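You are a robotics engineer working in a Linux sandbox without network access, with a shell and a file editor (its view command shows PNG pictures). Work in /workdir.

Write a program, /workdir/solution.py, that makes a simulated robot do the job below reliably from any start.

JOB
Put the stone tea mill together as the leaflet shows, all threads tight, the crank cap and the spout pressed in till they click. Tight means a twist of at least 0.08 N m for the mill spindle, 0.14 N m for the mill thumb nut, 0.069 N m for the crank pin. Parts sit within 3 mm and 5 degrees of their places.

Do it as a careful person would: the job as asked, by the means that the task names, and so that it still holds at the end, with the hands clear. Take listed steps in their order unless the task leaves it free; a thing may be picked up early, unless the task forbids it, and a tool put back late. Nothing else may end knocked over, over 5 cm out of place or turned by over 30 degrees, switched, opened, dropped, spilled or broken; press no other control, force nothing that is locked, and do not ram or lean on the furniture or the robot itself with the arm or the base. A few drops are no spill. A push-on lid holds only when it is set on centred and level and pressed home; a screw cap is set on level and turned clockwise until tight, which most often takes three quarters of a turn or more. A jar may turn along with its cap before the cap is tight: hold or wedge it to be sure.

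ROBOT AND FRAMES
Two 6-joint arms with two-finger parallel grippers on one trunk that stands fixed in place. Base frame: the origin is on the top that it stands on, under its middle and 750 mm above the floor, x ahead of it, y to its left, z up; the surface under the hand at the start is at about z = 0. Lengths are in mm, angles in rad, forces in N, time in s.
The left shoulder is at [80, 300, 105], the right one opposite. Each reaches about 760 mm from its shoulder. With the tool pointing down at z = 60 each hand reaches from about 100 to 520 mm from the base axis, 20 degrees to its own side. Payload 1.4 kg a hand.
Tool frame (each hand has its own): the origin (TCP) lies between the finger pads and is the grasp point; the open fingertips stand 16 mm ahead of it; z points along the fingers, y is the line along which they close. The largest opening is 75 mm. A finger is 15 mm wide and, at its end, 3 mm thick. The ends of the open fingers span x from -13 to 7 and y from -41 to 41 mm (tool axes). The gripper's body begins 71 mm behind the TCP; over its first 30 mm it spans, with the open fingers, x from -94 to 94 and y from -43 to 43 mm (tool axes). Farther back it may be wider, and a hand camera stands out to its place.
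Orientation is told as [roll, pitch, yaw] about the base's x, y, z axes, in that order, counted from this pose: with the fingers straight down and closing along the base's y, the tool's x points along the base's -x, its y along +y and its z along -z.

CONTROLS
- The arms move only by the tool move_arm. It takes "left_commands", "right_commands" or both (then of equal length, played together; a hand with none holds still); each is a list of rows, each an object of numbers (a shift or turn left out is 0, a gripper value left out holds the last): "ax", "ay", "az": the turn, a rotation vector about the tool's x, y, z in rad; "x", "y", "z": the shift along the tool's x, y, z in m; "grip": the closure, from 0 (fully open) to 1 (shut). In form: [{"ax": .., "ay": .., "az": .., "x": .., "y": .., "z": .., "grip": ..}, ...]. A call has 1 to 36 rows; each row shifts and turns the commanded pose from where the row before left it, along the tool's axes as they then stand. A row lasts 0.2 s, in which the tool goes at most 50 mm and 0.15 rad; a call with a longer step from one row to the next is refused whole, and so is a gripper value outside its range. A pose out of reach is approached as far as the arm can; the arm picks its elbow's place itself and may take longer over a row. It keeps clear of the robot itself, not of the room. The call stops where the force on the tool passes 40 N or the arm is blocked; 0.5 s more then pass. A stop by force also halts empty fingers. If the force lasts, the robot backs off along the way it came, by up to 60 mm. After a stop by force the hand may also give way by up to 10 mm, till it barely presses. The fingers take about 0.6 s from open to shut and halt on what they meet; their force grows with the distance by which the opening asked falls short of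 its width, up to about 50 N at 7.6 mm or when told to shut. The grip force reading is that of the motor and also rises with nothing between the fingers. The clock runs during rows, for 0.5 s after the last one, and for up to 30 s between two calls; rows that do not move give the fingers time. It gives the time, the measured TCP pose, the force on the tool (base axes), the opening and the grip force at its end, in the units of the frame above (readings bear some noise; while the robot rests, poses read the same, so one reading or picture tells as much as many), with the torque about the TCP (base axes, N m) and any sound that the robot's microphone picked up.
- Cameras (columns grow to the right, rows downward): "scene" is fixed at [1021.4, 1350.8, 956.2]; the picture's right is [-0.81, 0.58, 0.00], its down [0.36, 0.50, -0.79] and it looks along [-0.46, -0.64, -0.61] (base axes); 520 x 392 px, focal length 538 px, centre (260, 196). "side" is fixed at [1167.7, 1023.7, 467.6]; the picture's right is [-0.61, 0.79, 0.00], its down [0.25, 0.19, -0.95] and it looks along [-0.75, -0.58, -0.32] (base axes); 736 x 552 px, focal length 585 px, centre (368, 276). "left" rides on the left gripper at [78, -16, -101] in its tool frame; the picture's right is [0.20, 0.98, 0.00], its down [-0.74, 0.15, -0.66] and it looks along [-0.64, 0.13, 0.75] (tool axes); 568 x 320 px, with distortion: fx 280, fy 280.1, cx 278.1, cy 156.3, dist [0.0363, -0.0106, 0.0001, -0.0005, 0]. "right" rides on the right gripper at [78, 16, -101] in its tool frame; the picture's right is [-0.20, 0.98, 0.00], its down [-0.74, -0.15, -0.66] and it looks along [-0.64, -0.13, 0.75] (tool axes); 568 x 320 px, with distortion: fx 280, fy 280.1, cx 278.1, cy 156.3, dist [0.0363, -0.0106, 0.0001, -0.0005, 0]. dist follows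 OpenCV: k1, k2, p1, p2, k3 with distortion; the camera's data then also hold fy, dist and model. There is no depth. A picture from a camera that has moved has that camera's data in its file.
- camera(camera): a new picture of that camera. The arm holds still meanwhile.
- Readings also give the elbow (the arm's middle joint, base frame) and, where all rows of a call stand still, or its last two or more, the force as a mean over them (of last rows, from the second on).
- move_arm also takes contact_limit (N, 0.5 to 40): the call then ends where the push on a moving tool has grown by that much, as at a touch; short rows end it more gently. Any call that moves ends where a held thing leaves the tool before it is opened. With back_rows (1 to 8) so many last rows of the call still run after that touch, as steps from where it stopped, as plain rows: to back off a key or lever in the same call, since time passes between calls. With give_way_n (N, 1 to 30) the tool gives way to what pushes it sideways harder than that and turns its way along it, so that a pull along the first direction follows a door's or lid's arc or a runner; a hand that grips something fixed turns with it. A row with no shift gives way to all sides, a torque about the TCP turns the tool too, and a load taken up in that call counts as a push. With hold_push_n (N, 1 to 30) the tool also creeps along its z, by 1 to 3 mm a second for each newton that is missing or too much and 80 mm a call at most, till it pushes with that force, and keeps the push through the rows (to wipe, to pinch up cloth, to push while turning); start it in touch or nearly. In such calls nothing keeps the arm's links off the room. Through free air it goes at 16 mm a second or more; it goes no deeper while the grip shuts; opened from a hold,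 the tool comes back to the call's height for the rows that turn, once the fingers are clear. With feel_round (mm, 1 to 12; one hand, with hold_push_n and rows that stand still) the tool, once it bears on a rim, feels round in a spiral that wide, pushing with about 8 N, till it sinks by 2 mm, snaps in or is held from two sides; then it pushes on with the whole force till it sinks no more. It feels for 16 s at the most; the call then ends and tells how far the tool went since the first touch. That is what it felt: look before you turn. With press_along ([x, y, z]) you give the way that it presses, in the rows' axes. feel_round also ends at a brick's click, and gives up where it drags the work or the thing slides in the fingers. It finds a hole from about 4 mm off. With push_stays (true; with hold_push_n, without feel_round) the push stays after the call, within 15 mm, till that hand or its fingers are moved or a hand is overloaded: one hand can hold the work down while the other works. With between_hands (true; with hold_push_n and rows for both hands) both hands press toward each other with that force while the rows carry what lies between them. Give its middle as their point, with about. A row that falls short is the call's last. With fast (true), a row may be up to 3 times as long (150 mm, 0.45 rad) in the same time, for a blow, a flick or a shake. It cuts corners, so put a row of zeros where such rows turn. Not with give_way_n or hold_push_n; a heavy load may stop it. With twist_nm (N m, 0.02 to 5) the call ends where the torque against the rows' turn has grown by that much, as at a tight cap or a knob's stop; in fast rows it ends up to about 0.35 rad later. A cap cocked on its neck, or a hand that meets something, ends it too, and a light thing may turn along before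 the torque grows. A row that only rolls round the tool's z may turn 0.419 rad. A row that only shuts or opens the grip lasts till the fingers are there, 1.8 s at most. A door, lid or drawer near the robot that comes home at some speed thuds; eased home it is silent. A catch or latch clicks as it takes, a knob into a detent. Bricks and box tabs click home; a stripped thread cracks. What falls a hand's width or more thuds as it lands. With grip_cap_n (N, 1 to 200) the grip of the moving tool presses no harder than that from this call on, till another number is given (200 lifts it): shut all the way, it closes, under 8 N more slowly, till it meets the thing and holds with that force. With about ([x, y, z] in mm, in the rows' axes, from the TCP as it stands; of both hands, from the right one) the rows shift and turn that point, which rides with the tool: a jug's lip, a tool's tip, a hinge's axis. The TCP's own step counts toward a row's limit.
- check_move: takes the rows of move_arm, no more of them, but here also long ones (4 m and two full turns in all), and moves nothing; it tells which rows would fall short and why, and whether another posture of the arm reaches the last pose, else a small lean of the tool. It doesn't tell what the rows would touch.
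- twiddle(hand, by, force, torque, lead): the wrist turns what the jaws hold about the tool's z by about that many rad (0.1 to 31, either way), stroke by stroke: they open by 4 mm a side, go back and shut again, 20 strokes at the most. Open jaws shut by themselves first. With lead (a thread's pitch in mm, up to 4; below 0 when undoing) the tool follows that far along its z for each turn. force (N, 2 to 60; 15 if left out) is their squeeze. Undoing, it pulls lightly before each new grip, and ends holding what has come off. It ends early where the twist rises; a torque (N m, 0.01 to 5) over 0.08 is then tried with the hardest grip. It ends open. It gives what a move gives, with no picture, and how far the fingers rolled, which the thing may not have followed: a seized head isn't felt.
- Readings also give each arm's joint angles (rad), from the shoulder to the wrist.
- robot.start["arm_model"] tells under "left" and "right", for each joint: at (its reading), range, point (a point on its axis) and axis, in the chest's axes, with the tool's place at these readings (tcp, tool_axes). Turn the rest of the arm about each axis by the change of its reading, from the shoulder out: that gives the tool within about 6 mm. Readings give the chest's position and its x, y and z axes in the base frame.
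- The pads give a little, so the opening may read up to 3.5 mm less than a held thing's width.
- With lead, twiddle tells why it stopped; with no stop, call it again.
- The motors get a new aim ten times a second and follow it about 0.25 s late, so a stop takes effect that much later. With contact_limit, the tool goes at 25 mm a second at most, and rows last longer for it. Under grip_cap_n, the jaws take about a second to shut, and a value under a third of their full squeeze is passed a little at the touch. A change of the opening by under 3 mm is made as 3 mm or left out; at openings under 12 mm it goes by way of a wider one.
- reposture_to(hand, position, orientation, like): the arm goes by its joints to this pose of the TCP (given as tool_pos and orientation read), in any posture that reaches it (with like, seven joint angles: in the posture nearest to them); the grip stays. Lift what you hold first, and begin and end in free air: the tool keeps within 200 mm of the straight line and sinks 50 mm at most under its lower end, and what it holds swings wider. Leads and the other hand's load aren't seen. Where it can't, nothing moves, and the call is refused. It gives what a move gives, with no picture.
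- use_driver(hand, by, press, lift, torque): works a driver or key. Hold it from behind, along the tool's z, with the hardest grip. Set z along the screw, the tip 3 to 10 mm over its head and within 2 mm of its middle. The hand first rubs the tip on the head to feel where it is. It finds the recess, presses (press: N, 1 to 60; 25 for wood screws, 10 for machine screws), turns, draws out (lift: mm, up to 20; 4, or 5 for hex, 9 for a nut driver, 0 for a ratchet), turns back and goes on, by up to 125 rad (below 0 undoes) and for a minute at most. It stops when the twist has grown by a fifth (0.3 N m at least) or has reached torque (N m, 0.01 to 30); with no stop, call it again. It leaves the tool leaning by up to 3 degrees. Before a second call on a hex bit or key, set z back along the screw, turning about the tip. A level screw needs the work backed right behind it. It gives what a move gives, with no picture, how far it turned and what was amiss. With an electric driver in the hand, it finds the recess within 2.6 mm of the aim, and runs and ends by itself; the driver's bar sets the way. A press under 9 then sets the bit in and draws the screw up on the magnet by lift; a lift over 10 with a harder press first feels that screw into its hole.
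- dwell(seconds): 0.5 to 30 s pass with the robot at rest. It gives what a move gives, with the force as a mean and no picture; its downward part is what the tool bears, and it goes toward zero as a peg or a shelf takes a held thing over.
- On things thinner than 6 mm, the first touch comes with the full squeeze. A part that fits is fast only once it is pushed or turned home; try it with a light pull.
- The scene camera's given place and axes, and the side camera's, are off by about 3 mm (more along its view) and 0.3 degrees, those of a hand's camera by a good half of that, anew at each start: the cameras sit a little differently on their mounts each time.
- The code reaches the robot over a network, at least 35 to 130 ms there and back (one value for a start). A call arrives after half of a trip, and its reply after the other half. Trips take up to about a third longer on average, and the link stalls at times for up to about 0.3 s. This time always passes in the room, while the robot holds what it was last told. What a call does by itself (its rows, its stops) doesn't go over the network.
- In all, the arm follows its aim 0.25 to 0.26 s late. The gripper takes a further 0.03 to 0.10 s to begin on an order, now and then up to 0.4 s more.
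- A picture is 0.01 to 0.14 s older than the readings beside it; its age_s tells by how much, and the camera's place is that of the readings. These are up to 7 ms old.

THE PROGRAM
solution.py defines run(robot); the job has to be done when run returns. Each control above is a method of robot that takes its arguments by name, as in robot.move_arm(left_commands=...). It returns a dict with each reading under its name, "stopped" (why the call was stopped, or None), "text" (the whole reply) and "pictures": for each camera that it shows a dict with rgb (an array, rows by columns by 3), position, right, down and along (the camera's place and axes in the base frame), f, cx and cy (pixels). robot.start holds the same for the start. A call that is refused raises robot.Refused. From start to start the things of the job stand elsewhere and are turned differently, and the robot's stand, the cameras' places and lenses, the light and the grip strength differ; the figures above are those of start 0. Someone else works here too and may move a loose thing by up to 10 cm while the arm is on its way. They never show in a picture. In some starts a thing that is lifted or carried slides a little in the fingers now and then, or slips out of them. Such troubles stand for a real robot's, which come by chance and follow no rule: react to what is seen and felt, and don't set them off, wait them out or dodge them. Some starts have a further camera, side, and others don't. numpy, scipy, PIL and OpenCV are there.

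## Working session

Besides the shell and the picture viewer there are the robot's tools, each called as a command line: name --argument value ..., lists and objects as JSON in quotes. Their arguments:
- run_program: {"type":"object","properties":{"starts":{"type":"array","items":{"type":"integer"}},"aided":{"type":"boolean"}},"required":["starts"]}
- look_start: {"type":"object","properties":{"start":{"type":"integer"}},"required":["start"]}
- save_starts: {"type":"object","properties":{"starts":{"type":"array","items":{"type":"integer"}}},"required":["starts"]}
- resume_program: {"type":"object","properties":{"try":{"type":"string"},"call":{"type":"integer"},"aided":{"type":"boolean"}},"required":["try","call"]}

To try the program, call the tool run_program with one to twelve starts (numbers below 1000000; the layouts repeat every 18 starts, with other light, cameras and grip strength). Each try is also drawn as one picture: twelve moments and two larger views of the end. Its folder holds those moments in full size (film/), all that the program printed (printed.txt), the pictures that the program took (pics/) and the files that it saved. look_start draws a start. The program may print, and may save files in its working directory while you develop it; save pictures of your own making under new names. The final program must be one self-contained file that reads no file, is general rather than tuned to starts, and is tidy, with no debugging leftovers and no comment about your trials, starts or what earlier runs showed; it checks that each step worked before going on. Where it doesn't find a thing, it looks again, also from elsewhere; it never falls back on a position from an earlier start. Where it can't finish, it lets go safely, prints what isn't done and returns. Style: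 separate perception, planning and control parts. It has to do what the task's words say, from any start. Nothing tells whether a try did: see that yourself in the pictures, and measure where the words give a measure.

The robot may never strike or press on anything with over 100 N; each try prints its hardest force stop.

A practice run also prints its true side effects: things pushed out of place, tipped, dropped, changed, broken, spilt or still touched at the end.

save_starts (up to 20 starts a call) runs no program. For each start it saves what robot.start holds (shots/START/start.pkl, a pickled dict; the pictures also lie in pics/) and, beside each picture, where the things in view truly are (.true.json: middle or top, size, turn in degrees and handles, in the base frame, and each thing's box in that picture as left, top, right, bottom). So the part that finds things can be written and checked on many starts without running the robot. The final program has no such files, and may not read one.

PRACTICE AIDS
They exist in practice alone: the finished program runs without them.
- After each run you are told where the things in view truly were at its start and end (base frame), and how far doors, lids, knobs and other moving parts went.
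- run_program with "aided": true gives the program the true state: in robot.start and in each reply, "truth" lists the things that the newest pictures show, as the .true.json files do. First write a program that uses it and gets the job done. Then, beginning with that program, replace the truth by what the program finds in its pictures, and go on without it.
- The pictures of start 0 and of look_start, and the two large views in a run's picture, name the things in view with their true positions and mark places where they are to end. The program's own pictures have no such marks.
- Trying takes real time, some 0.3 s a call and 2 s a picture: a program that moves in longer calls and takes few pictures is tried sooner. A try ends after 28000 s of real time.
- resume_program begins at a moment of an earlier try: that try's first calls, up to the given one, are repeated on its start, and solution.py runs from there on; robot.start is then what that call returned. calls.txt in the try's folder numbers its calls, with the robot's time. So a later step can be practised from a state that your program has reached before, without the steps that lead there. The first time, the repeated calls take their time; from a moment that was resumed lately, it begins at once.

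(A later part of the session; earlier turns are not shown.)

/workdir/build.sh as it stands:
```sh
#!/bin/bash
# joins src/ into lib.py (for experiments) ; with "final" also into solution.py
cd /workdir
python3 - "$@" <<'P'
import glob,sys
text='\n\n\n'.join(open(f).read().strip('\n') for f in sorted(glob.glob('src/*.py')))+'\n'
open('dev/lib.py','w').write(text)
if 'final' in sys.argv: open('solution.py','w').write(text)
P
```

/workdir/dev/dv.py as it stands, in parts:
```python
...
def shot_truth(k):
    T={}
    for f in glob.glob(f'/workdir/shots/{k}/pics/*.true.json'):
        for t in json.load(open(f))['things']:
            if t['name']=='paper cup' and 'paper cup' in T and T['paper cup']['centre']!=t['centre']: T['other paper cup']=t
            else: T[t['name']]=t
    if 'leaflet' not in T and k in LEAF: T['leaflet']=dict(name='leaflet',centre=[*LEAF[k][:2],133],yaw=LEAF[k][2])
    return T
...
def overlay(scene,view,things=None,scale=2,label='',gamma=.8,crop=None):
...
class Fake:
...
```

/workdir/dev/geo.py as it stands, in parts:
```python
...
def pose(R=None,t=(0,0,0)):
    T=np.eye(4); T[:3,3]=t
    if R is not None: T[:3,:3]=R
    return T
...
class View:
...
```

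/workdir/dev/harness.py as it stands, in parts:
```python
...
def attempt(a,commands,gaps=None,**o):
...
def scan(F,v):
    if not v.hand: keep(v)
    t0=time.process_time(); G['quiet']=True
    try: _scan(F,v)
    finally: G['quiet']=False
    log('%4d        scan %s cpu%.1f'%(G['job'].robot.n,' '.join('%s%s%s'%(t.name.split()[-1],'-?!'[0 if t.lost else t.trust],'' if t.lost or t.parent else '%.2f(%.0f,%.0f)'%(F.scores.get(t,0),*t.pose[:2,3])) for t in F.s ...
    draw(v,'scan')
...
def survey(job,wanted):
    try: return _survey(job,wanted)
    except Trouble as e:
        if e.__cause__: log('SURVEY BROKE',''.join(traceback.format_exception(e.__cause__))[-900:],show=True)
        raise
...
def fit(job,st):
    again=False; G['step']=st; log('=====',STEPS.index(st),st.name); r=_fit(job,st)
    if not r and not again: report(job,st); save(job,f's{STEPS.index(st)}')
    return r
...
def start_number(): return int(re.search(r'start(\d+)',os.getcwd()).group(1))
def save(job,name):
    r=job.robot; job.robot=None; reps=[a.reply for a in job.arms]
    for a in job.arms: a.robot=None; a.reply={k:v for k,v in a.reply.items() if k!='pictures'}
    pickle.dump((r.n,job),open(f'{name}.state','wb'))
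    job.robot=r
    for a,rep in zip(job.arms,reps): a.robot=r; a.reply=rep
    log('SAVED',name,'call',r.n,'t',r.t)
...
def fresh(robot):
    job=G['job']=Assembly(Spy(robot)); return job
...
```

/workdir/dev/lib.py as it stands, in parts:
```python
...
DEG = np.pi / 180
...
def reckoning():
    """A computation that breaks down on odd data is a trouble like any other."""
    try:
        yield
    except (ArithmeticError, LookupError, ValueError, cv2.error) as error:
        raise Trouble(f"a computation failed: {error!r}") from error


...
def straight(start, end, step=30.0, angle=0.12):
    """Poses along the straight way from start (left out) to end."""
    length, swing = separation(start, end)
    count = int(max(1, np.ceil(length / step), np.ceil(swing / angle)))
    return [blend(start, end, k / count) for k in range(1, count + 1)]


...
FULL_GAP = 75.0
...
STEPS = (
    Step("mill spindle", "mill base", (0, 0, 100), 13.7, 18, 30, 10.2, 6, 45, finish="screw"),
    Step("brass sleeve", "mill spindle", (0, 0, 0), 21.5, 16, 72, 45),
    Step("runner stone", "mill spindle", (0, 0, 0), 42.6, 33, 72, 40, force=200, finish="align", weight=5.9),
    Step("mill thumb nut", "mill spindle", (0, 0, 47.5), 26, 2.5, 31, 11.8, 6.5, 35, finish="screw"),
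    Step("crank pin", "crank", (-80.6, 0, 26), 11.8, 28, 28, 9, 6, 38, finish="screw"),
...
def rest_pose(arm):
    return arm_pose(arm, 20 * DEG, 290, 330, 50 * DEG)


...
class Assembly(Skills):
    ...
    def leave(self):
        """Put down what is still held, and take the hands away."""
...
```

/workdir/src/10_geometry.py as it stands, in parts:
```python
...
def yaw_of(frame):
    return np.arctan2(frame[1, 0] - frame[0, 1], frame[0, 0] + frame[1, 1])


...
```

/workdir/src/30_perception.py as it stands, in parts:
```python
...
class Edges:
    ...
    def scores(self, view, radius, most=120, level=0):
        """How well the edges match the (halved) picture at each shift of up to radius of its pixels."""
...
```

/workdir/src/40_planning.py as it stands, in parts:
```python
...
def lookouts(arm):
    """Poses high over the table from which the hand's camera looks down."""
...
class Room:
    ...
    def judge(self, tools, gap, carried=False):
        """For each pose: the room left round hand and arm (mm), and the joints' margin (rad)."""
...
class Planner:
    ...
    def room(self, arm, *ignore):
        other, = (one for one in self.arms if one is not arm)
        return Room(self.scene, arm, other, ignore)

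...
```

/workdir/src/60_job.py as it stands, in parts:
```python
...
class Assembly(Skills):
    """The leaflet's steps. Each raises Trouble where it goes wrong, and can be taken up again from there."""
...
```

```bash
cd /workdir; mkdir -p tmp/src_026; cp src/*.py tmp/src_026/; ./build.sh; cat tmp/m1.py; cat dev/mock.py; cat dev/ed.py
```

```text
import sys; sys.path.insert(0,'/workdir/dev')
from harness import *
from mock import Mock
k=int(sys.argv[1]); d=f'/workdir/tmp/mock_start{k}'; os.system(f'rm -rf {d}'); os.makedirs(d); os.chdir(d); G['dump']=False
m=Mock(k); job=fresh(m); t0=time.time()
job.run(); print(m.verdict(),time.time()-t0)
"""crude offline stand-in for the robot: perfect following, rendered models, rule-based contacts"""
from dv import *
BY={s.name:s for s in STEPS}
object.__setattr__(BY['runner stone'],'weight',0.)
class Mock:
    class Refused(Exception): pass
    def __init__(s,k,seed_=0,events=None):
        s.rng=np.random.default_rng(seed_); s.st=pickle.load(open(f'/workdir/shots/{k}/start.pkl','rb')); s.t=0.; s.n=0; s.events=events or (lambda m:None)
        s.sc=Scene(); TR=shot_truth(k); TR.setdefault('other paper cup',dict(name='paper cup',centre=[210,690,73],yaw=0)); seed(s.sc,TR); s.P={t.name:t.pose for t in s.sc.known if t.name!='crank'}
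        s.on={n:'peg board' for n in PEGS}; s.left={}; s.done=set(); s.heard=''
        s.start=s.st; s.A={d:Arm(s,d,s.sc) for d in('left','right')}; s.rays={}
        for a in s.A.values():
            e=s.sc.estimate; e.mean[a.tool.joints]=s.rng.normal(0,1,12)*np.r_[[.02]*6,[.01]*3,0,0,0]; e.mean[a.tool.stand]=s.rng.normal(0,1,6)*spread(3,3,.004,.004)
            a.g=75.; a.held=None; a.tz=0; a.cmd=a.command; a.mnt=a.mount@nudge(s.rng.normal(0,1,6)*spread(1,1,.003,.003))
        s.start=dict(s.st); s.start['pictures']={n:s.picture(n) for n in s.st['pictures']}
    def bodies(s): return [(SHAPES[n],P) for n,P in s.P.items()]+[(SHAPES['crank'],s.P['runner stone'])]
    def pose(s,n): return s.P['runner stone' if n=='crank' else n]
    def picture(s,name):
        p=dict(s.st['pictures'][name]); B=s.bodies()
        if name not in s.rays:
            v=View(p,None); s.rays[name]=v.rays(np.mgrid[:v.size[1],:v.size[0]][::-1].reshape(2,-1).T)
        if name in s.A:
            a=s.A[name]; C=a.pose@a.mnt; R=a.tool.reading@a.mount; B=B+[(finger_shape(a.g),a.pose)]
            p.update(position=R[:3,3],right=R[:3,0],down=R[:3,1],along=R[:3,2])
        else: C=picture_pose(p)
        col=cast(B,C[:3,3],s.rays[name]@C[:3,:3].T)[1].reshape(p['rgb'].shape)
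        p['rgb']=(cv2.GaussianBlur(col,(0,0),.6)+s.rng.normal(0,2,col.shape)).clip(0,255).astype(np.uint8); return p
    def reply(s,stopped=None,**k):
        r=dict(t=s.t,stopped=stopped,text=s.heard,**k); s.heard=''
        for d,a in s.A.items():
            T=a.tool.reading
            r.update({f'{d}_tool_pos':T[:3,3].copy(),f'{d}_orientation':Rotation.from_matrix(T[:3,:3]@DOWN).as_euler('xyz'),f'{d}_finger_gap':a.g,f'{d}_ft_torque':[0,0,a.tz],f'{d}_ft_force':[0,0,0],f'{d}_gripper_force':0})
        return r
    def camera(s,camera): s.n+=1; s.t+=.1; return s.reply(pictures={camera:s.picture(camera)})
    def check_move(s,**k): s.n+=1; return s.reply()
    def move(s,n,T):
        D=T@inverse(s.P[n]); s.P[n]=T
        for m,h in s.on.items():
            if h==n or h=='crank' and n=='runner stone': s.move(m,D@s.P[m])
    def seat(s,n): st=BY[n]; return s.pose(st.host)@shift(*st.seat)
    def floor(s,n,T):
        """height at which part n stops at this place, and its support"""
        if n in BY:
            st=BY[n]; S=s.seat(n); d=np.linalg.norm((T-S)[:2,3]); was=s.P[n][2,3]-S[2,3]
            if d<2.0+2*(n==SPOUT) or d<8 and 0<=was+1<st.mouth: return S[2,3]+(s.left.get(n,st.rest)),st.host
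            if d<st.width/2+3 and was>0: return S[2,3]+st.mouth,None
        if n in PEGS and np.linalg.norm((T-s.P['peg board']@shift(*PEGS[n]))[:2,3])<4: return 10,'peg board'
        return 0,None
    def drop(s,a):
        n,a.held=a.held,None; z,h=s.floor(n,s.P[n]); xy=s.P[n][:2,3]; yaw=yaw_of(s.P[n])
        if h and h!='peg board':
            xy=s.seat(n)[:2,3]
            if n==SPOUT: yaw=yaw_of(s.seat(n))
        if h: s.on[n]=h
        elif z>0: xy=xy+s.rng.normal(0,1,2)*30+(150,0); z=0
        s.move(n,upright(*xy,z,yaw))
    def move_arm(s,**k):
        s.n+=1; d='left' if 'left_commands' in k else 'right'; a=s.A[d]; rows=k[d+'_commands']; s.t+=.6; s.events(s)
        assert 1<=len(rows)<=36
        for r in rows:
            v=np.array([r.get(c,0) for c in('x','y','z','ax','ay','az')])*np.r_[[1000]*3,1,1,1]; f=3 if k.get('fast') else 1
            assert np.linalg.norm(v[:3])<=50*f and np.linalg.norm(v[3:])<=.15*f,('step too long',v)
            a.cmd=a.cmd@nudge(v); s.t+=.2; q,m=a.kinematics.solve(a.cmd)
            if min(m,a.kinematics.margin(q))<-.3: s.heard='out of reach'; a.cmd=a.tool.reading; return s.reply()
            a.tool.read(a.cmd); T=a.pose; a.tz=.04
            if a.held:
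                n=a.held; N=T@a.rel; st=BY.get(n); z,h=s.floor(n,N)
                if st and st.finish=='screw' and h==st.host and N[2,3]<z+3 and a.seated:
                    s.left[n]=s.left.get(n,st.rest)+wrap(yaw_of(N)-yaw_of(s.P[n]))/2/np.pi*3; N=upright(*s.seat(n)[:2,3],s.seat(n)[2,3]+max(s.left[n],0),yaw_of(N)); s.move(n,N); a.rel=inverse(T)@N
                    if s.left[n]<=0:
                        s.left[n]=0; a.tz=.25; s.done.add(n)
                        if 'twist_nm' in k: a.cmd=a.tool.reading; return s.reply('the torque grew')
                elif st and st.snug and (getattr(a,'jam',None) is not None and N[2,3]<a.jamz or h==st.host and N[2,3]<z):
                    if getattr(a,'jam',None) is None: a.jam=shift(z=z-N[2,3])@a.cmd; a.jamz=z
                    a.tool.read(a.jam); s.move(n,a.pose@a.rel)
                    if a.jamz-N[2,3]>25 and n not in s.done: s.done.add(n); s.left[n]=0; s.heard='heard: snap'
                else:
                    a.jam=None
                    if N[2,3]<z: up=shift(z=z-N[2,3]); a.tool.read(up@a.cmd); N=up@N
                    s.move(n,N)
            elif a.g<5:
                tip=carry(T,TIP); l=carry(inverse(s.P['mill base']),tip)
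                if l[2]<17 and 100<l[0]<165 and 60<abs(l[1])<86: s.move('mill base',s.P['mill base']@shift(-60)@upright(yaw=-np.sign(l[1])*(86-abs(l[1]))/210)@shift(60))
                for n,top,r_ in(('crank cap',16,10),(SPOUT,12,40)):
                    P=s.P[n]; near=np.linalg.norm((P[:3,3]-tip)[:2])<r_ or getattr(a,'poking',None)==n
                    if near and tip[2]<P[2,3]+top:
                        if getattr(a,'poking',None)!=n: a.poking=n; a.poke=a.cmd
                        a.tool.read(a.poke)
                        if P[2,3]+top-tip[2]>20 and n not in s.done and s.on.get(n)==BY[n].host: s.done.add(n); s.left[n]=0; s.move(n,shift(z=-2)@P); s.heard='heard: click'
                    elif getattr(a,'poking',None)==n: a.poking=None
            if 'grip' in r:
                g=75*(1-r['grip'])
                if a.held and g>a.g: s.drop(a)
                if not a.held:
                    a.g,g0=g,a.g
                    for n,P in s.P.items():
                        if n in BY and g<BY[n].width<g0+2:
                            l=carry(inverse(P),carry(T,PAD)); st=BY[n]
                            if (abs(l[1])<8 and abs(l[0])<(33 if n==SPOUT else 8)) and abs(l[2]-st.tip-11)<10:
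                                a.held=n; a.g=st.width-1; a.seated=s.on.pop(n,None)==st.host
                                y=T[:3,1]; a.rel=inverse(T)@shift(*(y*((carry(T,PAD)-P[:3,3])@y)*(1,1,0)*(not a.seated)))@P
        return s.reply()
    def verdict(s):
        out=[]
        for st in STEPS:
            D=inverse(s.seat(st.name))@s.P[st.name]
            if np.linalg.norm(D[:3,3])>3 or st.finish in('screw','press') and st.name not in s.done: out.append(st.name)
        return out,round(wrap(yaw_of(s.P['runner stone'])-yaw_of(s.P['mill base']))/DEG,1),round(s.t)
"""tiny editing helpers"""
class File:
    def __init__(s,p): s.p='/workdir/'+p; s.t=open(s.p).read()
    def rep(s,a,b,n=1):
        assert s.t.count(a)>=1,('missing',a[:70]); assert n==0 or s.t.count(a)==n,('count',s.t.count(a),a[:70]); s.t=s.t.replace(a,b); return s
    def between(s,a,b,new):
        i=s.t.index(a); j=s.t.index(b,i+len(a)) if b else len(s.t); s.t=s.t[:i]+new+s.t[j:]; return s
    def save(s): open(s.p,'w').write(s.t)
```

```bash
cd /workdir; cat > tmp/u1.py <<'E'
import sys; sys.path.insert(0,'/workdir/dev')
from dv import *
k=int(sys.argv[1]); r=Fake(k); job=Assembly(r)
v=View(r.start['pictures']['scene'],job.overhead); job.finder.scan(v)
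T=shot_truth(k)
for t in job.scene.things.values():
    if t.known: print(t.name,t.trust,t.pose[:3,3],round(yaw_of(t.pose)/DEG),round(job.finder.scores.get(t,0),2),T.get(t.name,{}).get('centre'),T.get(t.name,{}).get('yaw'))
for n in T:
    if n in job.scene.things and not job.scene[n].known: print('unknown',n,T[n]['centre'],T[n]['yaw'])
for arm in job.arms:
    tools=lookouts(arm); room,margin=job.planner.room(arm).judge(tools,FULL_GAP,carried=True)
    print(arm.side,len(tools),((room>35)&(margin>.1)).sum(),((room>35)&(margin>.1)&(tools[:,2,3]>320)).sum())
cv2.imwrite('/workdir/tmp/a.png',overlay(job.scene,v))
E
python3 tmp/u1.py 88
```

```text
mill base 2 [300.97 -61.59  -0.  ] -88 0.94 [302.0, -102.0, 55.0] -88.0
peg board 2 [244.22 127.91   0.01] -92 0.96 [244.0, 128.0, 10.0] -92.0
mill spindle 2 [313.47 159.34   9.98] -92 0 [313.0, 159.0, 40.0] -92.0
brass sleeve 2 [311.11  91.61  10.  ] -92 0 [311.0, 91.0, 30.0] -92.0
runner stone 1 [ 203.43 -329.43   -0.01] 115 0.83 [212.0, -350.0, 23.0] 115.0
crank 2 [ 203.43 -329.43   -0.01] 115 0 None None
mill thumb nut 2 [177.34 164.3   10.03] -92 0 [177.0, 164.0, 18.0] -92.0
crank pin 2 [245.53 161.84  10.01] -92 0 [245.0, 162.0, 43.0] -92.0
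crank grip 2 [243.08  93.81  10.02] -92 0 [243.0, 94.0, 32.0] -92.0
crank cap 2 [175.13  96.38  10.05] -92 0 [175.0, 96.0, 18.0] -92.0
copper hopper 1 [ 458.48 -270.74   -0.01] 0 0.65 [459.0, -272.0, 25.0] -109.0
hopper lid 1 [ 440.05 -402.21   -0.01] 0 0.74 [440.0, -404.0, 17.0] -99.0
powder bowl 1 [ 612.24 -318.29    0.  ] 0 0.57 [179.0, 241.0, 17.0] -92.0
powder sieve 1 [ 485.37 -783.25   -0.  ] 0 0.53 [274.0, 302.0, 9.0] -72.0
bamboo spout 1 [137.43 -51.91   0.  ] -110 0.63 [136.0, -53.0, 9.0] -112.0
paper cup 2 [203.54 452.21   0.01] 0 1.06 [203.0, 453.0, 73.0] -78.0
leaflet 2 [ 696.84 -140.03    0.01] -92 1.03 [697.0, -141.0, 133.0] -92.0
left 1925 1540 1309
right 1925 1540 1309
```

```bash
cd /workdir; cat > solution.py <<'E'
import sys; sys.path.insert(0,'/workdir/dev')
from harness import *
import lib
def run(robot):
    job=fresh(robot)
    with suppress(Trouble), reckoning():
        job.finder.scan(View(robot.start["pictures"]["scene"], job.overhead))
    for arm in job.arms:
        arm.attempt(straight(arm.command, rest_pose(arm)))
    try: job.survey(list(job.scene.things.values()))
    except Trouble as e: print('survey',e); save(job,'broke')
    if start_number()==88: return
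    for st in STEPS[:4]:
        if job.fit(st): break
    job.leave()
E
```

```text
(no output)
```

run_program --starts '[88,84,90]' --aided true

```text
start 88: the program ran to its end; ended at 12 s after 3 calls; force stops 0; side effects: none; picture: runs/028_start88/film.png
truly, at the start (base frame, mm): mill base middle [302.0, -102.0, 55.0], turned -88.0 degrees; brass sleeve middle [311.0, 91.0, 30.0], turned -92.0 degrees; runner stone middle [212.0, -350.0, 23.0], turned 115.0 degrees; crank grip middle [243.0, 94.0, 32.0], turned -92.0 degrees; copper hopper middle [459.0, -272.0, 25.0], turned -109.0 degrees; hopper lid middle [440.0, -404.0, 17.0], turned -99.0 degrees; powder bowl middle [179.0, 241.0, 17.0], turned -92.0 degrees; powder sieve middle [274.0, 302.0, 9.0], turned -72.0 degrees; mill spindle middle [313.0, 159.0, 40.0], turned -92.0 degrees; mill thumb nut middle [177.0, 164.0, 18.0], turned -92.0 degrees; crank pin middle [245.0, 162.0, 43.0], turned -92.0 degrees; crank cap middle [175.0, 96.0, 18.0], turned -92.0 degrees; bamboo spout middle [136.0, -53.0, 9.0], turned -112.0 degrees; paper cup middle [203.0, 453.0, 73.0], turned -78.0 degrees; peg board middle [244.0, 128.0, 10.0], turned -92.0 degrees; leaflet middle [697.0, -141.0, 133.0], turned -92.0 degrees
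truly, at the end (base frame, mm): mill base middle [302.0, -102.0, 55.0], turned -88.0 degrees; brass sleeve middle [311.0, 91.0, 30.0], turned -92.0 degrees; runner stone middle [212.0, -350.0, 23.0], turned 115.0 degrees; crank grip middle [243.0, 94.0, 32.0], turned -92.0 degrees; copper hopper middle [459.0, -272.0, 25.0], turned -109.0 degrees; hopper lid middle [440.0, -404.0, 17.0], turned -99.0 degrees; powder bowl middle [179.0, 241.0, 17.0], turned -92.0 degrees; powder sieve middle [274.0, 302.0, 9.0], turned -72.0 degrees; mill spindle middle [313.0, 159.0, 40.0], turned -92.0 degrees; mill thumb nut middle [177.0, 164.0, 18.0], turned -92.0 degrees; crank pin middle [245.0, 162.0, 43.0], turned -92.0 degrees; crank cap middle [175.0, 96.0, 18.0], turned -92.0 degrees; bamboo spout middle [136.0, -53.0, 9.0], turned -112.0 degrees; paper cup middle [203.0, 453.0, 73.0], turned -78.0 degrees; paper cup middle [212.0, 692.0, 73.0], turned -80.0 degrees; peg board middle [244.0, 128.0, 10.0], turned -92.0 degrees
SURVEY BROKE ib.py", line 46, in reckoning
    yield
    return func(*args, **kwds)
  File "/workdir/dev/lib.py", line 2050, in survey
    arm, tool = self.planner.close_up(leads, self.active)
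                ~~~~~~~~~~~~~~~~~~~~~^^^^^^^^^^^^^^^^^^^^
  File "/workdir/dev/lib.py", line 1516, in close_up
    return self.viewpoint(np.vstack(clouds), worths, 0, 1.4, active)[:2]
           ~~~~~~~~~~~~~~^^^^^^^^^^^^^^^^^^^^^^^^^^^^^^^^^^^^^^^^^^^
  File "/workdir/dev/lib.py", line 1505, in viewpoint
    for k in np.argsort(-np.maximum(quality - seen, 0) @ worths / effort)[:12]:
                        ~~~~~~~~~~~~~~~~~~~~~~~~~~~~~~~^~~~~~~~
ValueError: matmul: Input operand 1 has a mismatch in its core dimension 0, with gufunc signature (n?,k),(k,m?)->(n?,m?) (size 172 is different from 0)

survey a computation failed: ValueError('matmul: Input operand 1 has a mismatch in its core dimension 0, with gufunc signature (n?,k),(k,m?)->(n?,m?) (size 172 is different from 0)')

start 84: the program ran to its end; ended at 620 s after 367 calls; force stops 0; side effects: none; picture: runs/028_start84/film.png
truly, at the start (base frame, mm): mill base middle [316.0, -195.0, 55.0], turned -89.0 degrees; brass sleeve middle [312.0, -4.0, 30.0], turned -85.0 degrees; runner stone middle [190.0, -455.0, 23.0], turned 104.0 degrees; crank grip middle [244.0, -9.0, 32.0], turned -85.0 degrees; copper hopper middle [477.0, -362.0, 25.0], turned -96.0 degrees; hopper lid middle [456.0, -455.0, 17.0], turned -118.0 degrees; powder bowl middle [202.0, 197.0, 17.0], turned -107.0 degrees; powder sieve middle [282.0, 155.0, 9.0], turned -90.0 degrees; mill spindle middle [307.0, 64.0, 40.0], turned -85.0 degrees; mill thumb nut middle [171.0, 53.0, 18.0], turned -85.0 degrees; crank pin middle [239.0, 58.0, 43.0], turned -85.0 degrees; crank cap middle [177.0, -15.0, 18.0], turned -85.0 degrees; bamboo spout middle [168.0, -165.0, 9.0], turned -121.0 degrees; paper cup middle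 [203.0, 353.0, 73.0], turned -78.0 degrees; leaflet middle [693.0, -190.0, 133.0], turned -90.0 degrees; peg board middle [242.0, 24.0, 10.0], turned -85.0 degrees
truly, at the end (base frame, mm): mill base middle [316.0, -195.0, 55.0], turned -89.0 degrees; runner stone middle [316.0, -132.0, 123.0], turned -94.0 degrees; crank grip middle [243.0, -10.0, 32.0], turned -85.0 degrees; copper hopper middle [477.0, -362.0, 25.0], turned -96.0 degrees; hopper lid middle [456.0, -455.0, 17.0], turned -118.0 degrees; powder bowl middle [202.0, 197.0, 17.0], turned -107.0 degrees; powder sieve middle [282.0, 155.0, 9.0], turned -90.0 degrees; mill spindle middle [315.0, -155.0, 130.0], turned -120.0 degrees; mill thumb nut middle [315.0, -155.0, 156.0], turned -119.0 degrees; crank pin middle [238.0, 58.0, 43.0], turned -85.0 degrees; crank cap middle [176.0, -15.0, 18.0], turned -85.0 degrees; bamboo spout middle [168.0, -165.0, 9.0], turned -121.0 degrees; paper cup middle [203.0, 353.0, 73.0], turned -78.0 degrees; paper cup middle [212.0, 592.0, 73.0], turned -80.0 degrees

start 90: the program ran to its end; ended at 612 s after 365 calls; force stops 0; side effects: none; picture: runs/028_start90/film.png
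truly, at the start (base frame, mm): mill base middle [278.0, 500.0, 55.0], turned 89.0 degrees; brass sleeve middle [271.0, 318.0, 30.0], turned 93.0 degrees; runner stone middle [468.0, 688.0, 23.0], turned -112.0 degrees; crank grip middle [339.0, 321.0, 32.0], turned 93.0 degrees; copper hopper middle [117.0, 558.0, 25.0], turned 119.0 degrees; hopper lid middle [203.0, 826.0, 17.0], turned 74.0 degrees; powder bowl middle [517.0, 156.0, 17.0], turned 88.0 degrees; powder sieve middle [415.0, 155.0, 9.0], turned 69.0 degrees; mill spindle middle [275.0, 250.0, 40.0], turned 93.0 degrees; mill thumb nut middle [410.0, 256.0, 18.0], turned 93.0 degrees; crank pin middle [343.0, 253.0, 43.0], turned 93.0 degrees; crank cap middle [407.0, 324.0, 18.0], turned 93.0 degrees; bamboo spout middle [462.0, 421.0, 9.0], turned 103.0 degrees; paper cup middle [388.0, -293.0, 73.0], turned 101.0 degrees; peg board middle [341.0, 287.0, 10.0], turned 93.0 degrees; paper cup middle [397.0, -53.0, 73.0], turned 102.0 degrees
truly, at the end (base frame, mm): mill base middle [278.0, 500.0, 55.0], turned 89.0 degrees; brass sleeve middle [277.0, 460.0, 120.0], turned 89.0 degrees; runner stone middle [278.0, 438.0, 123.0], turned 91.0 degrees; crank grip middle [339.0, 321.0, 32.0], turned 92.0 degrees; copper hopper middle [117.0, 558.0, 25.0], turned 119.0 degrees; hopper lid middle [203.0, 826.0, 17.0], turned 74.0 degrees; powder bowl middle [517.0, 156.0, 17.0], turned 88.0 degrees; powder sieve middle [415.0, 155.0, 9.0], turned 69.0 degrees; mill spindle middle [277.0, 460.0, 130.0], turned 120.0 degrees; mill thumb nut middle [277.0, 460.0, 156.0], turned 134.0 degrees; crank pin middle [342.0, 253.0, 43.0], turned 92.0 degrees; crank cap middle [407.0, 324.0, 18.0], turned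 92.0 degrees; bamboo spout middle [462.0, 421.0, 9.0], turned 103.0 degrees; paper cup middle [388.0, -293.0, 73.0], turned 101.0 degrees; peg board middle [340.0, 287.0, 10.0], turned 92.0 degrees; paper cup middle [397.0, -53.0, 73.0], turned 102.0 degrees
```

```bash
cd /workdir; cat runs/028_start88/log.txt | cut -c1-400; for s in 84 90; do grep -A42 '===== 3' runs/028_start$s/log.txt | cut -c1-210; done; ls runs/028_start88 runs/028_start88/*
```

```text
   0        scan base!0.94(301,-62) board!0.96(244,128) stone?0.83(203,-329) hopper?0.65(458,-271) lid?0.74(440,-402) bowl?0.57(612,-318) sieve?0.53(485,-783) spout?0.63(137,-52) cup!1.06(204,452) leaflet!1.03(697,-140) cup- cpu6.9
   1    9.4 l                      n9  p(332,397,327) lag(-0.2,-2.0,-3.1) F(0,-1,1) Tz0.06 g75.0/0  
   2   11.9 r                      n9  p(332,-399,327) lag(-0.6,0.5,-3.4) F(0,1,-2) Tz-0.02 g75.0/0  
   3        scan base!0.94(302,-61) board!0.96(245,128) stone?0.83(204,-329) hopper?0.73(459,-270) lid?1.02(441,-402) bowl?0.57(613,-318) sieve?0.53(485,-782) spout?0.63(138,-51) cup!1.06(205,453) leaflet!1.03(698,-140) cup?0.51(98,227) cpu4.1
SURVEY BROKE ib.py", line 46, in reckoning
    yield
    return func(*args, **kwds)
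  File "/workdir/dev/lib.py", line 2050, in survey
    arm, tool = self.planner.close_up(leads, self.active)
                ~~~~~~~~~~~~~~~~~~~~~^^^^^^^^^^^^^^^^^^^^
  File "/workdir/dev/lib.py", line 1516, in close_up
    return self.viewpoint(np.vstack(clouds), worths, 0, 1.4, active)[:2]
           ~~~~~~~~~~~~~~^^^^^^^^^^^^^^^^^^^^^^^^^^^^^^^^^^^^^^^^^^^
  File "/workdir/dev/lib.py", line 1505, in viewpoint
    for k in np.argsort(-np.maximum(quality - seen, 0) @ worths / effort)[:12]:
                        ~~~~~~~~~~~~~~~~~~~~~~~~~~~~~~~^~~~~~~~
ValueError: matmul: Input operand 1 has a mismatch in its core dimension 0, with gufunc signature (n?,k),(k,m?)->(n?,m?) (size 172 is different from 0)

SAVED broke call 3 t 11.9
===== 3 mill thumb nut
        plan transfer right cost 0.9 stop False cpu0.2
 231  393.2 r reach_for.travel     n23 p(152,13,92) lag(-2.7,-4.0,0.3) F(0,-1,1) Tz0.00 g51.0/0  
 232        look reach_for.look   cam(0.0,-0.3,-0.3) board=1.00 pin=0.97 grip=0.91 cap=0.91 bowl=0.88 sieve=0.78 
 232        need nut=0.81 guesses 0 moved (0.4,-0.1,0.0) 0.1deg
 233  394.7 r reach_for.go         n3  p(161,35,53) lag(-5.9,-2.9,0.3) F(-1,-2,1) Tz0.03 g51.0/0  
 234        look reach_for.look   cam(-0.8,-0.1,-0.1) board=0.99 pin=0.96 grip=0.85 cap=0.89 bowl=0.79 sieve=0.87 
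 234        need nut=0.84 guesses 0 moved (0.1,-0.1,0.0) 0.1deg
 235  396.0 r reach_for.go         n2  p(170,40,35) lag(-4.1,-4.3,1.3) F(-1,-0,0) Tz0.00 g51.0/0  
 236  396.8 r reach_for.go         n1  p(170,43,28) lag(-2.7,-5.7,0.1) F(-0,-2,2) Tz0.07 g51.0/0  
 237  397.6 r settle.slide         n1  p(168,43,28) lag(-2.9,-6.2,0.4) F(-0,-1,-1) Tz0.02 g51.0/0  
 238  399.2 r pick.close           n1  p(170,45,28) lag(-1.5,-4.8,0.9) F(0,0,3) Tz-0.02 g25.2/34  
 239  400.8 r pick.lift            n5  p(167,42,37) lag(-4.1,-7.7,-6.4) F(1,-0,-2) Tz0.01 g25.2/34  
 240  401.7 r lift.go              n2  p(170,46,58) lag(-4.3,-6.4,-7.1) F(-0,-1,-1) Tz-0.02 g25.2/34  
 241        look pick.look        cam(-0.1,-0.2,-0.4) board=1.00 pin=0.92 grip=0.77 cap=0.96 bowl=0.44 sieve=1.00 cup=1.00 
 241        need nut=0.91 guesses 0 moved (0.7,0.1,0.3) 0.6deg
 243  407.9 r set_on.travel        n25 p(310,-162,195) lag(-2.1,-0.9,-1.8) F(-0,0,0) Tz-0.03 g25.2/33 rel(1.2,-2.1,29.5)(-0.8,0.6)  
 244        look set_on.look      cam(-0.1,0.2,-0.1) board=1.00 hopper=0.96 sieve=0.94 leaflet=1.00 
 244        need nut=0.85 guesses 0 moved (0.1,0.1,-0.1) 0.2deg
 244        need base=1.00 guesses 0 moved (0.2,-0.1,0.0) 0.1deg
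 244        look set_on.look      cam(0.0,0.0,-0.0) spindle=0.89 stone=0.75 crank=0.94 
 245  409.2 r line_up.go           n1  p(314,-161,183) lag(-0.5,-0.7,-3.0) F(1,2,2) Tz-0.01 g25.2/33 rel(0.2,2.3,16.6)(-0.1,0.2)  
 246  410.0 r settle.slide         n1  p(312,-161,183) lag(-0.6,-0.8,-2.6) F(-1,-0,-1) Tz0.03 g25.2/34 rel(0.1,-0.0,17.0)(0.1,0.0)  
 247        look set_on.look      cam(-0.1,-0.3,-0.0) base=0.94 board=1.00 spindle=0.72 stone=0.74 crank=0.90 hopper=0.98 sieve=0.97 leaflet=1.00 
 247        need nut=0.72 guesses 6 moved (-0.0,-0.0,0.0) 0.1deg
 248  411.4 r line_up.go           n1  p(312,-162,181) lag(-0.2,-1.4,-2.3) F(1,1,0) Tz0.02 g25.2/34 rel(0.7,-0.0,15.2)(0.0,0.0)  
 249  412.2 r settle.slide         n1  p(312,-162,181) lag(0.0,-1.8,-2.2) F(0,0,-1) Tz0.02 g25.2/34 rel(0.4,0.3,15.3)(0.1,-0.0)  
 250  413.5 r lower.slide          n4  p(311,-161,173) lag(-0.8,-1.4,1.0) F(0,1,3) Tz-0.03 g25.2/33 rel(-0.2,-0.2,7.1)(0.5,-0.4)  
 251  414.3 r lower.slide          n1  p(312,-161,173) lag(-0.6,-1.6,5.3) F(-0,0,5) Tz-0.01 g25.2/34 rel(0.0,0.1,6.9)(0.7,-0.7)  
 252  415.7 r let_go.open          n1  p(311,-161,173) lag(-0.7,-1.7,5.5) F(-1,-0,0) Tz0.03 g40.1/0  
 253  417.1 r let_go.go            n4  p(295,-171,209) lag(0.1,-0.4,-3.4) F(-0,-0,-1) Tz-0.01 g40.1/0  
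 254        look bring.look       cam(0.2,0.0,-0.2) base=1.00 board=1.00 spindle=0.69 stone=0.80 crank=0.92 hopper=0.97 sieve=1.00 leaflet=1.00 
 254        need nut=0.70 guesses 1 moved (-0.1,-0.0,-0.0) 0.8deg
        plan strokes right(15,-36,89) cpu0.4
 256  420.8 r reach_for.travel     n7  p(298,-168,221) lag(-1.1,-1.2,-0.7) F(-1,-1,-1) Tz-0.01 g44.2/0  
 257        look reach_for.look   cam(0.0,-0.2,0.1) base=0.98 board=1.00 stone=0.74 crank=0.79 hopper=0.98 sieve=0.97 leaflet=1.00 
 257        need nut=0.61 guesses 1 moved (-0.2,0.0,0.0) 0.7deg
 258  422.4 r reach_for.go         n2  p(307,-165,201) lag(-0.1,-1.9,1.2) F(-0,1,1) Tz-0.02 g44.2/0  
 259        look reach_for.look   cam(-0.2,-0.0,0.1) base=0.98 board=1.00 stone=0.82 crank=0.83 hopper=0.98 sieve=1.00 leaflet=1.00 
 259        need nut=0.70 guesses 1 moved (-0.1,-0.1,0.1) 0.3deg
 260  423.8 r reach_for.go         n2  p(309,-162,179) lag(-0.7,-1.7,0.2) F(1,-0,0) Tz-0.01 g44.2/0  
 261  424.6 r reach_for.go         n1  p(312,-160,174) lag(0.2,-0.8,0.7) F(0,0,0) Tz-0.02 g44.2/0  
 262  425.4 r settle.slide         n1  p(311,-161,173) lag(0.5,-1.4,-0.6) F(0,1,-1) Tz-0.05 g44.2/0  
===== 3 mill thumb nut
        plan transfer left cost 0.9 stop False cpu0.1
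 236  380.2 l reach_for.travel     n21 p(377,260,94) lag(2.5,2.2,2.8) F(0,0,0) Tz0.00 g49.7/0  
 237        look reach_for.look   cam(-0.5,1.2,-0.1) board=1.00 pin=0.69 grip=0.80 cap=0.88 bowl=0.86 sieve=0.91 spout=0.49 
 237        need nut=0.82 guesses 0 moved (0.0,0.1,-0.0) 0.1deg
 238  381.7 l reach_for.go         n3  p(394,254,54) lag(3.1,2.6,4.0) F(-0,-1,1) Tz0.02 g49.7/0  
 239        look reach_for.look   cam(-0.3,0.4,0.1) board=0.98 pin=0.76 grip=0.71 cap=0.86 bowl=0.67 sieve=0.85 spout=0.48 
 239        need nut=0.85 guesses 0 moved (-0.2,0.0,0.0) 0.1deg
 240  383.0 l reach_for.go         n2  p(401,251,35) lag(2.6,2.2,5.2) F(0,0,1) Tz0.01 g49.7/0  
 241  383.8 l reach_for.go         n1  p(403,250,28) lag(2.1,1.5,4.5) F(2,1,2) Tz-0.06 g49.7/0  
 242  385.9 l pick.close           n1  p(404,250,27) lag(3.2,1.0,4.2) F(-0,1,0) Tz-0.01 g24.8/30  
 243  387.4 l pick.lift            n5  p(400,250,37) lag(-1.1,1.7,-2.6) F(-1,1,-1) Tz0.02 g24.8/30  
 244  388.4 l lift.go              n2  p(405,250,58) lag(-0.1,2.1,-2.5) F(1,0,-1) Tz0.02 g24.8/30  
 245        look pick.look        cam(-0.1,0.3,-0.1) board=0.96 pin=0.73 grip=0.77 cap=0.89 bowl=0.73 sieve=0.88 spout=0.52 
 245        need nut=0.75 guesses 6 moved (0.1,-0.4,0.3) 0.5deg
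 247  394.8 l set_on.travel        n25 p(270,451,199) lag(-3.9,-0.3,2.0) F(-0,1,0) Tz-0.01 g24.8/31 rel(-0.6,3.7,33.1)(0.4,-0.1)  
 248        look set_on.look      cam(0.2,-0.3,-0.0) lid=0.82 spout=0.79 
 248        need nut=0.64 guesses 13 moved (0.1,-0.3,-0.1) 0.1deg
 248        need base=0.97 guesses 0 moved (0.3,-0.0,0.0) 0.1deg
 248        look set_on.look      cam(0.0,-0.0,-0.1) spindle=0.75 stone=0.82 
 249  396.7 l line_up.go           n1  p(275,451,182) lag(-2.5,-0.8,0.7) F(1,1,0) Tz-0.05 g24.8/30 rel(-0.7,-1.6,16.3)(0.2,-0.3)  
 250  397.4 l settle.slide         n1  p(275,451,181) lag(-1.0,-1.2,-0.2) F(1,0,-0) Tz-0.01 g24.8/30 rel(-0.4,-1.5,15.4)(0.2,-0.3)  
 251  398.2 l settle.slide         n1  p(274,451,182) lag(-0.6,-1.1,0.7) F(1,0,-0) Tz0.04 g24.8/30 rel(0.0,-0.5,16.4)(0.1,-0.1)  
 252        look set_on.look      cam(0.2,-0.3,-0.1) base=0.95 spindle=0.64 stone=0.74 lid=0.88 spout=0.80 
 252        need nut=0.67 guesses 9 moved (-0.0,-0.2,0.1) 0.1deg
 253  400.1 l line_up.go           n1  p(273,451,180) lag(-0.7,-1.7,0.3) F(1,0,0) Tz0.03 g24.8/30 rel(-0.6,0.0,14.7)(0.0,-0.1)  
 254  401.5 l lower.slide          n4  p(273,452,173) lag(-1.0,-1.1,3.8) F(0,0,3) Tz0.03 g24.8/29 rel(0.1,0.2,7.4)(-0.2,0.1)  
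 255  402.2 l lower.slide          n1  p(273,452,172) lag(-0.9,-1.1,8.4) F(-0,0,5) Tz-0.01 g24.8/30 rel(0.3,-0.0,7.2)(-0.7,0.9)  
 256  403.2 l let_go.open          n1  p(274,452,170) lag(0.1,-0.3,5.9) F(-1,-0,1) Tz0.03 g40.0/0  
 257  404.6 l let_go.go            n4  p(256,443,208) lag(-0.1,-0.1,-1.4) F(-0,-1,-2) Tz-0.02 g40.0/0  
 258        look bring.look       cam(-0.0,0.1,-0.3) base=0.97 spindle=0.86 stone=0.78 lid=0.84 spout=0.80 
 258        need nut=0.71 guesses 1 moved (-0.3,-0.2,0.3) 0.3deg
        plan strokes left(15,-30,100) cpu0.3
 260  407.7 l reach_for.travel     n7  p(261,444,224) lag(-1.4,-0.1,0.9) F(-0,-0,-1) Tz-0.01 g43.9/0  
 261        look reach_for.look   cam(0.1,0.1,-0.1) base=1.00 stone=0.78 lid=0.79 spout=0.90 
 261        need nut=0.65 guesses 1 moved (-0.2,-0.2,-0.0) 0.9deg
 262  409.1 l reach_for.go         n2  p(267,447,203) lag(-2.5,0.3,4.2) F(-1,-1,-0) Tz-0.02 g43.9/0  
 263        look reach_for.look   cam(0.2,-0.0,-0.1) base=0.99 stone=0.76 lid=0.79 spout=0.87 
 263        need nut=0.76 guesses 1 moved (-0.3,-0.3,0.1) 0.6deg
 264  410.3 l reach_for.go         n2  p(273,449,180) lag(-1.2,0.1,3.5) F(-0,1,0) Tz-0.02 g43.9/0  
 265  411.0 l reach_for.go         n1  p(274,450,174) lag(-0.3,-0.6,3.3) F(-1,0,-0) Tz0.00 g43.9/0  
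 268  413.0 l screw.close          n1  p(274,452,174) lag(-0.5,1.0,2.7) F(1,0,2) Tz0.00 g25.2/30  
 269  417.0 l inner.screw          n10 p(273,456,173) lag(1.0,0.6,1.6) F(1,1,2) Tz0.05 g25.2/30  
runs/028_start88/broke.state
runs/028_start88/calls.txt
runs/028_start88/film.png
runs/028_start88/log.txt
runs/028_start88/printed.txt
runs/028_start88/solution.py

runs/028_start88:
broke.state
calls.txt
d
film
film.png
log.txt
pics
printed.txt
solution.py
v

runs/028_start88/d:
0000.pkl
0003.pkl

runs/028_start88/film:
00_0s.png
01_0s.png
02_9s.png
03_9s.png
04_9s.png
05_9s.png
06_12s.png
07_12s.png
08_12s.png
09_12s.png
10_12s.png
11_12s.png

runs/028_start88/pics:
000_left.json
000_left.png
000_right.json
000_right.png
000_scene.json
000_scene.png
000_side.json
000_side.png
004_scene.json
004_scene.png

runs/028_start88/v:
0000.jpg
0003.jpg
```

```bash
cd /workdir; grep -h -E 'TROUBLE' runs/01[457]_*/log.txt | cut -d'|' -f1,2 | sed 's/the \(left\|right\) arm//' | cut -c1-110 | sort | uniq -c | sort -rn | head -50; cat runs/017_start0/solution.py
```

```text
     12 TROUBLE powder bowl | no arm can bring the powder bowl to its place 
     11 TROUBLE crank cap | the crank cap isn't where it was 
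     11 TROUBLE bamboo spout | the mill base isn't where it was 
      8 TROUBLE powder sieve |  has no clear way 
      8 TROUBLE mill spindle | no arm can stand the mill spindle up 
      7 TROUBLE powder sieve | no arm can bring the powder sieve to its place 
      7 TROUBLE powder bowl | the mill base isn't where it was 
      5 TROUBLE brass sleeve | no arm can stand the brass sleeve up 
      5 TROUBLE bamboo spout |  has no clear way 
      4 TROUBLE mill thumb nut | no arm can stand the mill thumb nut up 
      4 TROUBLE crank pin | no arm can stand the crank pin up 
      4 TROUBLE crank grip | no arm can stand the crank grip up 
      4 TROUBLE crank cap | no arm can stand the crank cap up 
      3 TROUBLE powder bowl | the powder bowl isn't where it was 
      3 TROUBLE mill spindle | the mill spindle isn't where it was 
      3 TROUBLE bamboo spout | the bamboo spout isn't where it was 
      3 TROUBLE bamboo spout | no arm can bring the bamboo spout to its place 
      2 TROUBLE runner stone | the runner stone isn't where it was 
      2 TROUBLE powder sieve |  is at the end of its reach 
      2 TROUBLE crank grip | the crank isn't where it was 
      2 TROUBLE crank cap | no arm can bring the crank cap to its place 
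      2 TROUBLE crank cap |  stopped: out of reach 
      2 TROUBLE crank cap |  has no clear way 
      2 TROUBLE copper hopper | the copper hopper has slipped 
      2 TROUBLE bamboo spout | the bamboo spout lies otherwise than planned 
      2 TROUBLE bamboo spout |  stopped in row 8 (right hand): the held thing left the tool; the commanded pose is now
      1 TROUBLE runner stone | the crank isn't where it was 
      1 TROUBLE runner stone |  stopped in row 6 (left hand): the held thing left the tool; the commanded pose is now 
      1 TROUBLE runner stone |  stopped in row 10 (left hand): the held thing left the tool; the commanded pose is now
      1 TROUBLE powder sieve |  stopped: out of reach 
      1 TROUBLE powder sieve |  stopped in row 9 (right hand): the held thing left the tool; the commanded pose is now
      1 TROUBLE powder bowl | the powder bowl isn't to be found 
      1 TROUBLE powder bowl |  stopped in row 2 (right hand): the held thing left the tool; the commanded pose is now 
      1 TROUBLE powder bowl |  is at the end of its reach 
      1 TROUBLE powder bowl |  has no clear way 
      1 TROUBLE mill thumb nut | the mill thumb nut isn't where it was 
      1 TROUBLE mill thumb nut |  stopped in row 2 (left hand): the held thing left the tool; the commanded pose is no
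      1 TROUBLE mill spindle | the fingers missed the mill spindle 
      1 TROUBLE mill spindle |  stopped in row 8 (right hand): the held thing left the tool; the commanded pose is now
      1 TROUBLE mill spindle |  stopped in row 2 (left hand): the force on the tool passed its limit at 45 N (the read
      1 TROUBLE hopper lid |  stopped in row 9 (right hand): the held thing left the tool; the commanded pose is now t
      1 TROUBLE crank pin | the crank pin isn't where it was 
      1 TROUBLE crank pin | the crank isn't where it was 
      1 TROUBLE crank grip | the crank grip isn't where it was 
      1 TROUBLE crank grip | something is in the left hand's way 
      1 TROUBLE crank cap | the crank cap isn't to be found 
      1 TROUBLE crank cap |  stopped in row 4 (left hand): the force on the tool passed its limit at 46 N (the reading
      1 TROUBLE copper hopper | no arm can stand the copper hopper up 
      1 TROUBLE copper hopper |  stopped in row 8 (right hand): the held thing left the tool; the commanded pose is no
      1 TROUBLE brass sleeve | the brass sleeve isn't where it was 
import sys; sys.path.insert(0,'/workdir/dev')
from harness import *
BY={s.name.split()[-1]:s for s in STEPS}
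PLAN={1:'+sieve spindle spout',2:'+sieve sleeve hopper',0:'nut grip sleeve',4:'pin cap spindle',7:'grip spout',16:'+bowl cap nut',12:'spout pin',5:'hopper spindle'}
def tr(job,name):
    t=job.robot.truth.get(name); th=job.scene[name]
    log('TRUTH',name,t and (t['centre'],t.get('size'),t.get('yaw')),'est',f1(carry(th.pose,th.middle)),'tilt %.0f yaw %.0f trust %d'%(tilt_of(th.pose)/DEG,yaw_of(th.pose@inverse(th.rest))/DEG,th.trust),show=True)
def topple(job,st,rng):
    th=job.scene[st.name]; P=job.planner; sp=st.name==SPOUT; rest=th.rests[rng.integers(1,len(th.rests))]
    holds=np.array([upright(yaw=y+sp*np.pi/2)@hold(st.tip,l*DEG) for y in(0,np.pi) for l in(55,45,35,-35,-45)])
    turns=spins([0] if sp else AZIMUTHS); spots=P.free_spots(th)[:40]; best=(np.inf,)
    for spot in spots[rng.permutation(len(spots))[:4]]:
        stops=shift(*spot)@shift(z=25)@spins(AZIMUTHS+rng.uniform(0,.2))@rest
        for arm in job.arms:
            room=P.room(arm,th); a=room.cost(th.pose@turns@holds[:,None],opening(st),P.TAKE); b=room.cost(stops@holds[:,None],opening(st),P.TAKE)+rng.uniform(0,1,len(stops))
            c=a.min(1)+b.min(1); h=c.argmin()
            if c[h]<best[0]: best=(c[h],arm,turns[a[h].argmin()],holds[h],stops[b[h].argmin()])
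    if len(best)==1: raise Trouble('cannot topple')
    _,arm,t,h,stop=best
    job.pick(st,arm,t@h); job.put_down(st,arm,stop@inverse(t)); log('toppled',st.name,f1(stop[:3,3]),show=True)
    th.put(None,shift(*th.pose[:2,3]+rng.normal(0,30,2)),np.zeros(6)); th.trust,job.glances[th]=0,0
def run(robot):
    job=fresh(robot); k=start_number(); rng=np.random.default_rng(k); begin(job)
    for n in PLAN[k].split():
        st=BY[n.lstrip('+')]; th=job.scene[st.name]; G['step']=st; log('=====',n)
        if st.name==SPOUT: st=replace(st,width=65)
        try:
            if n[0]=='+':
                t=job.planner.transfer(st); job.pick(st,t.arm,t.grasp); job.put_down(st,t.arm,job.planner.put_aside(st,t.arm)); log('moved',st.name,show=True); continue
            topple(job,st,rng); save(job,'f'+n)
        except Trouble as e:
            with suppress(Trouble): job.recover(st,e)
            continue
        for a in job.arms: a.failures=[]
        for i in range(4):
            try:
                job.survey([th]); tr(job,st.name)
                if th.lost or not th.fallen: break
                job.stand_up(st)
            except Trouble as e:
                with suppress(Trouble): job.recover(st,e)
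    job.leave()
```

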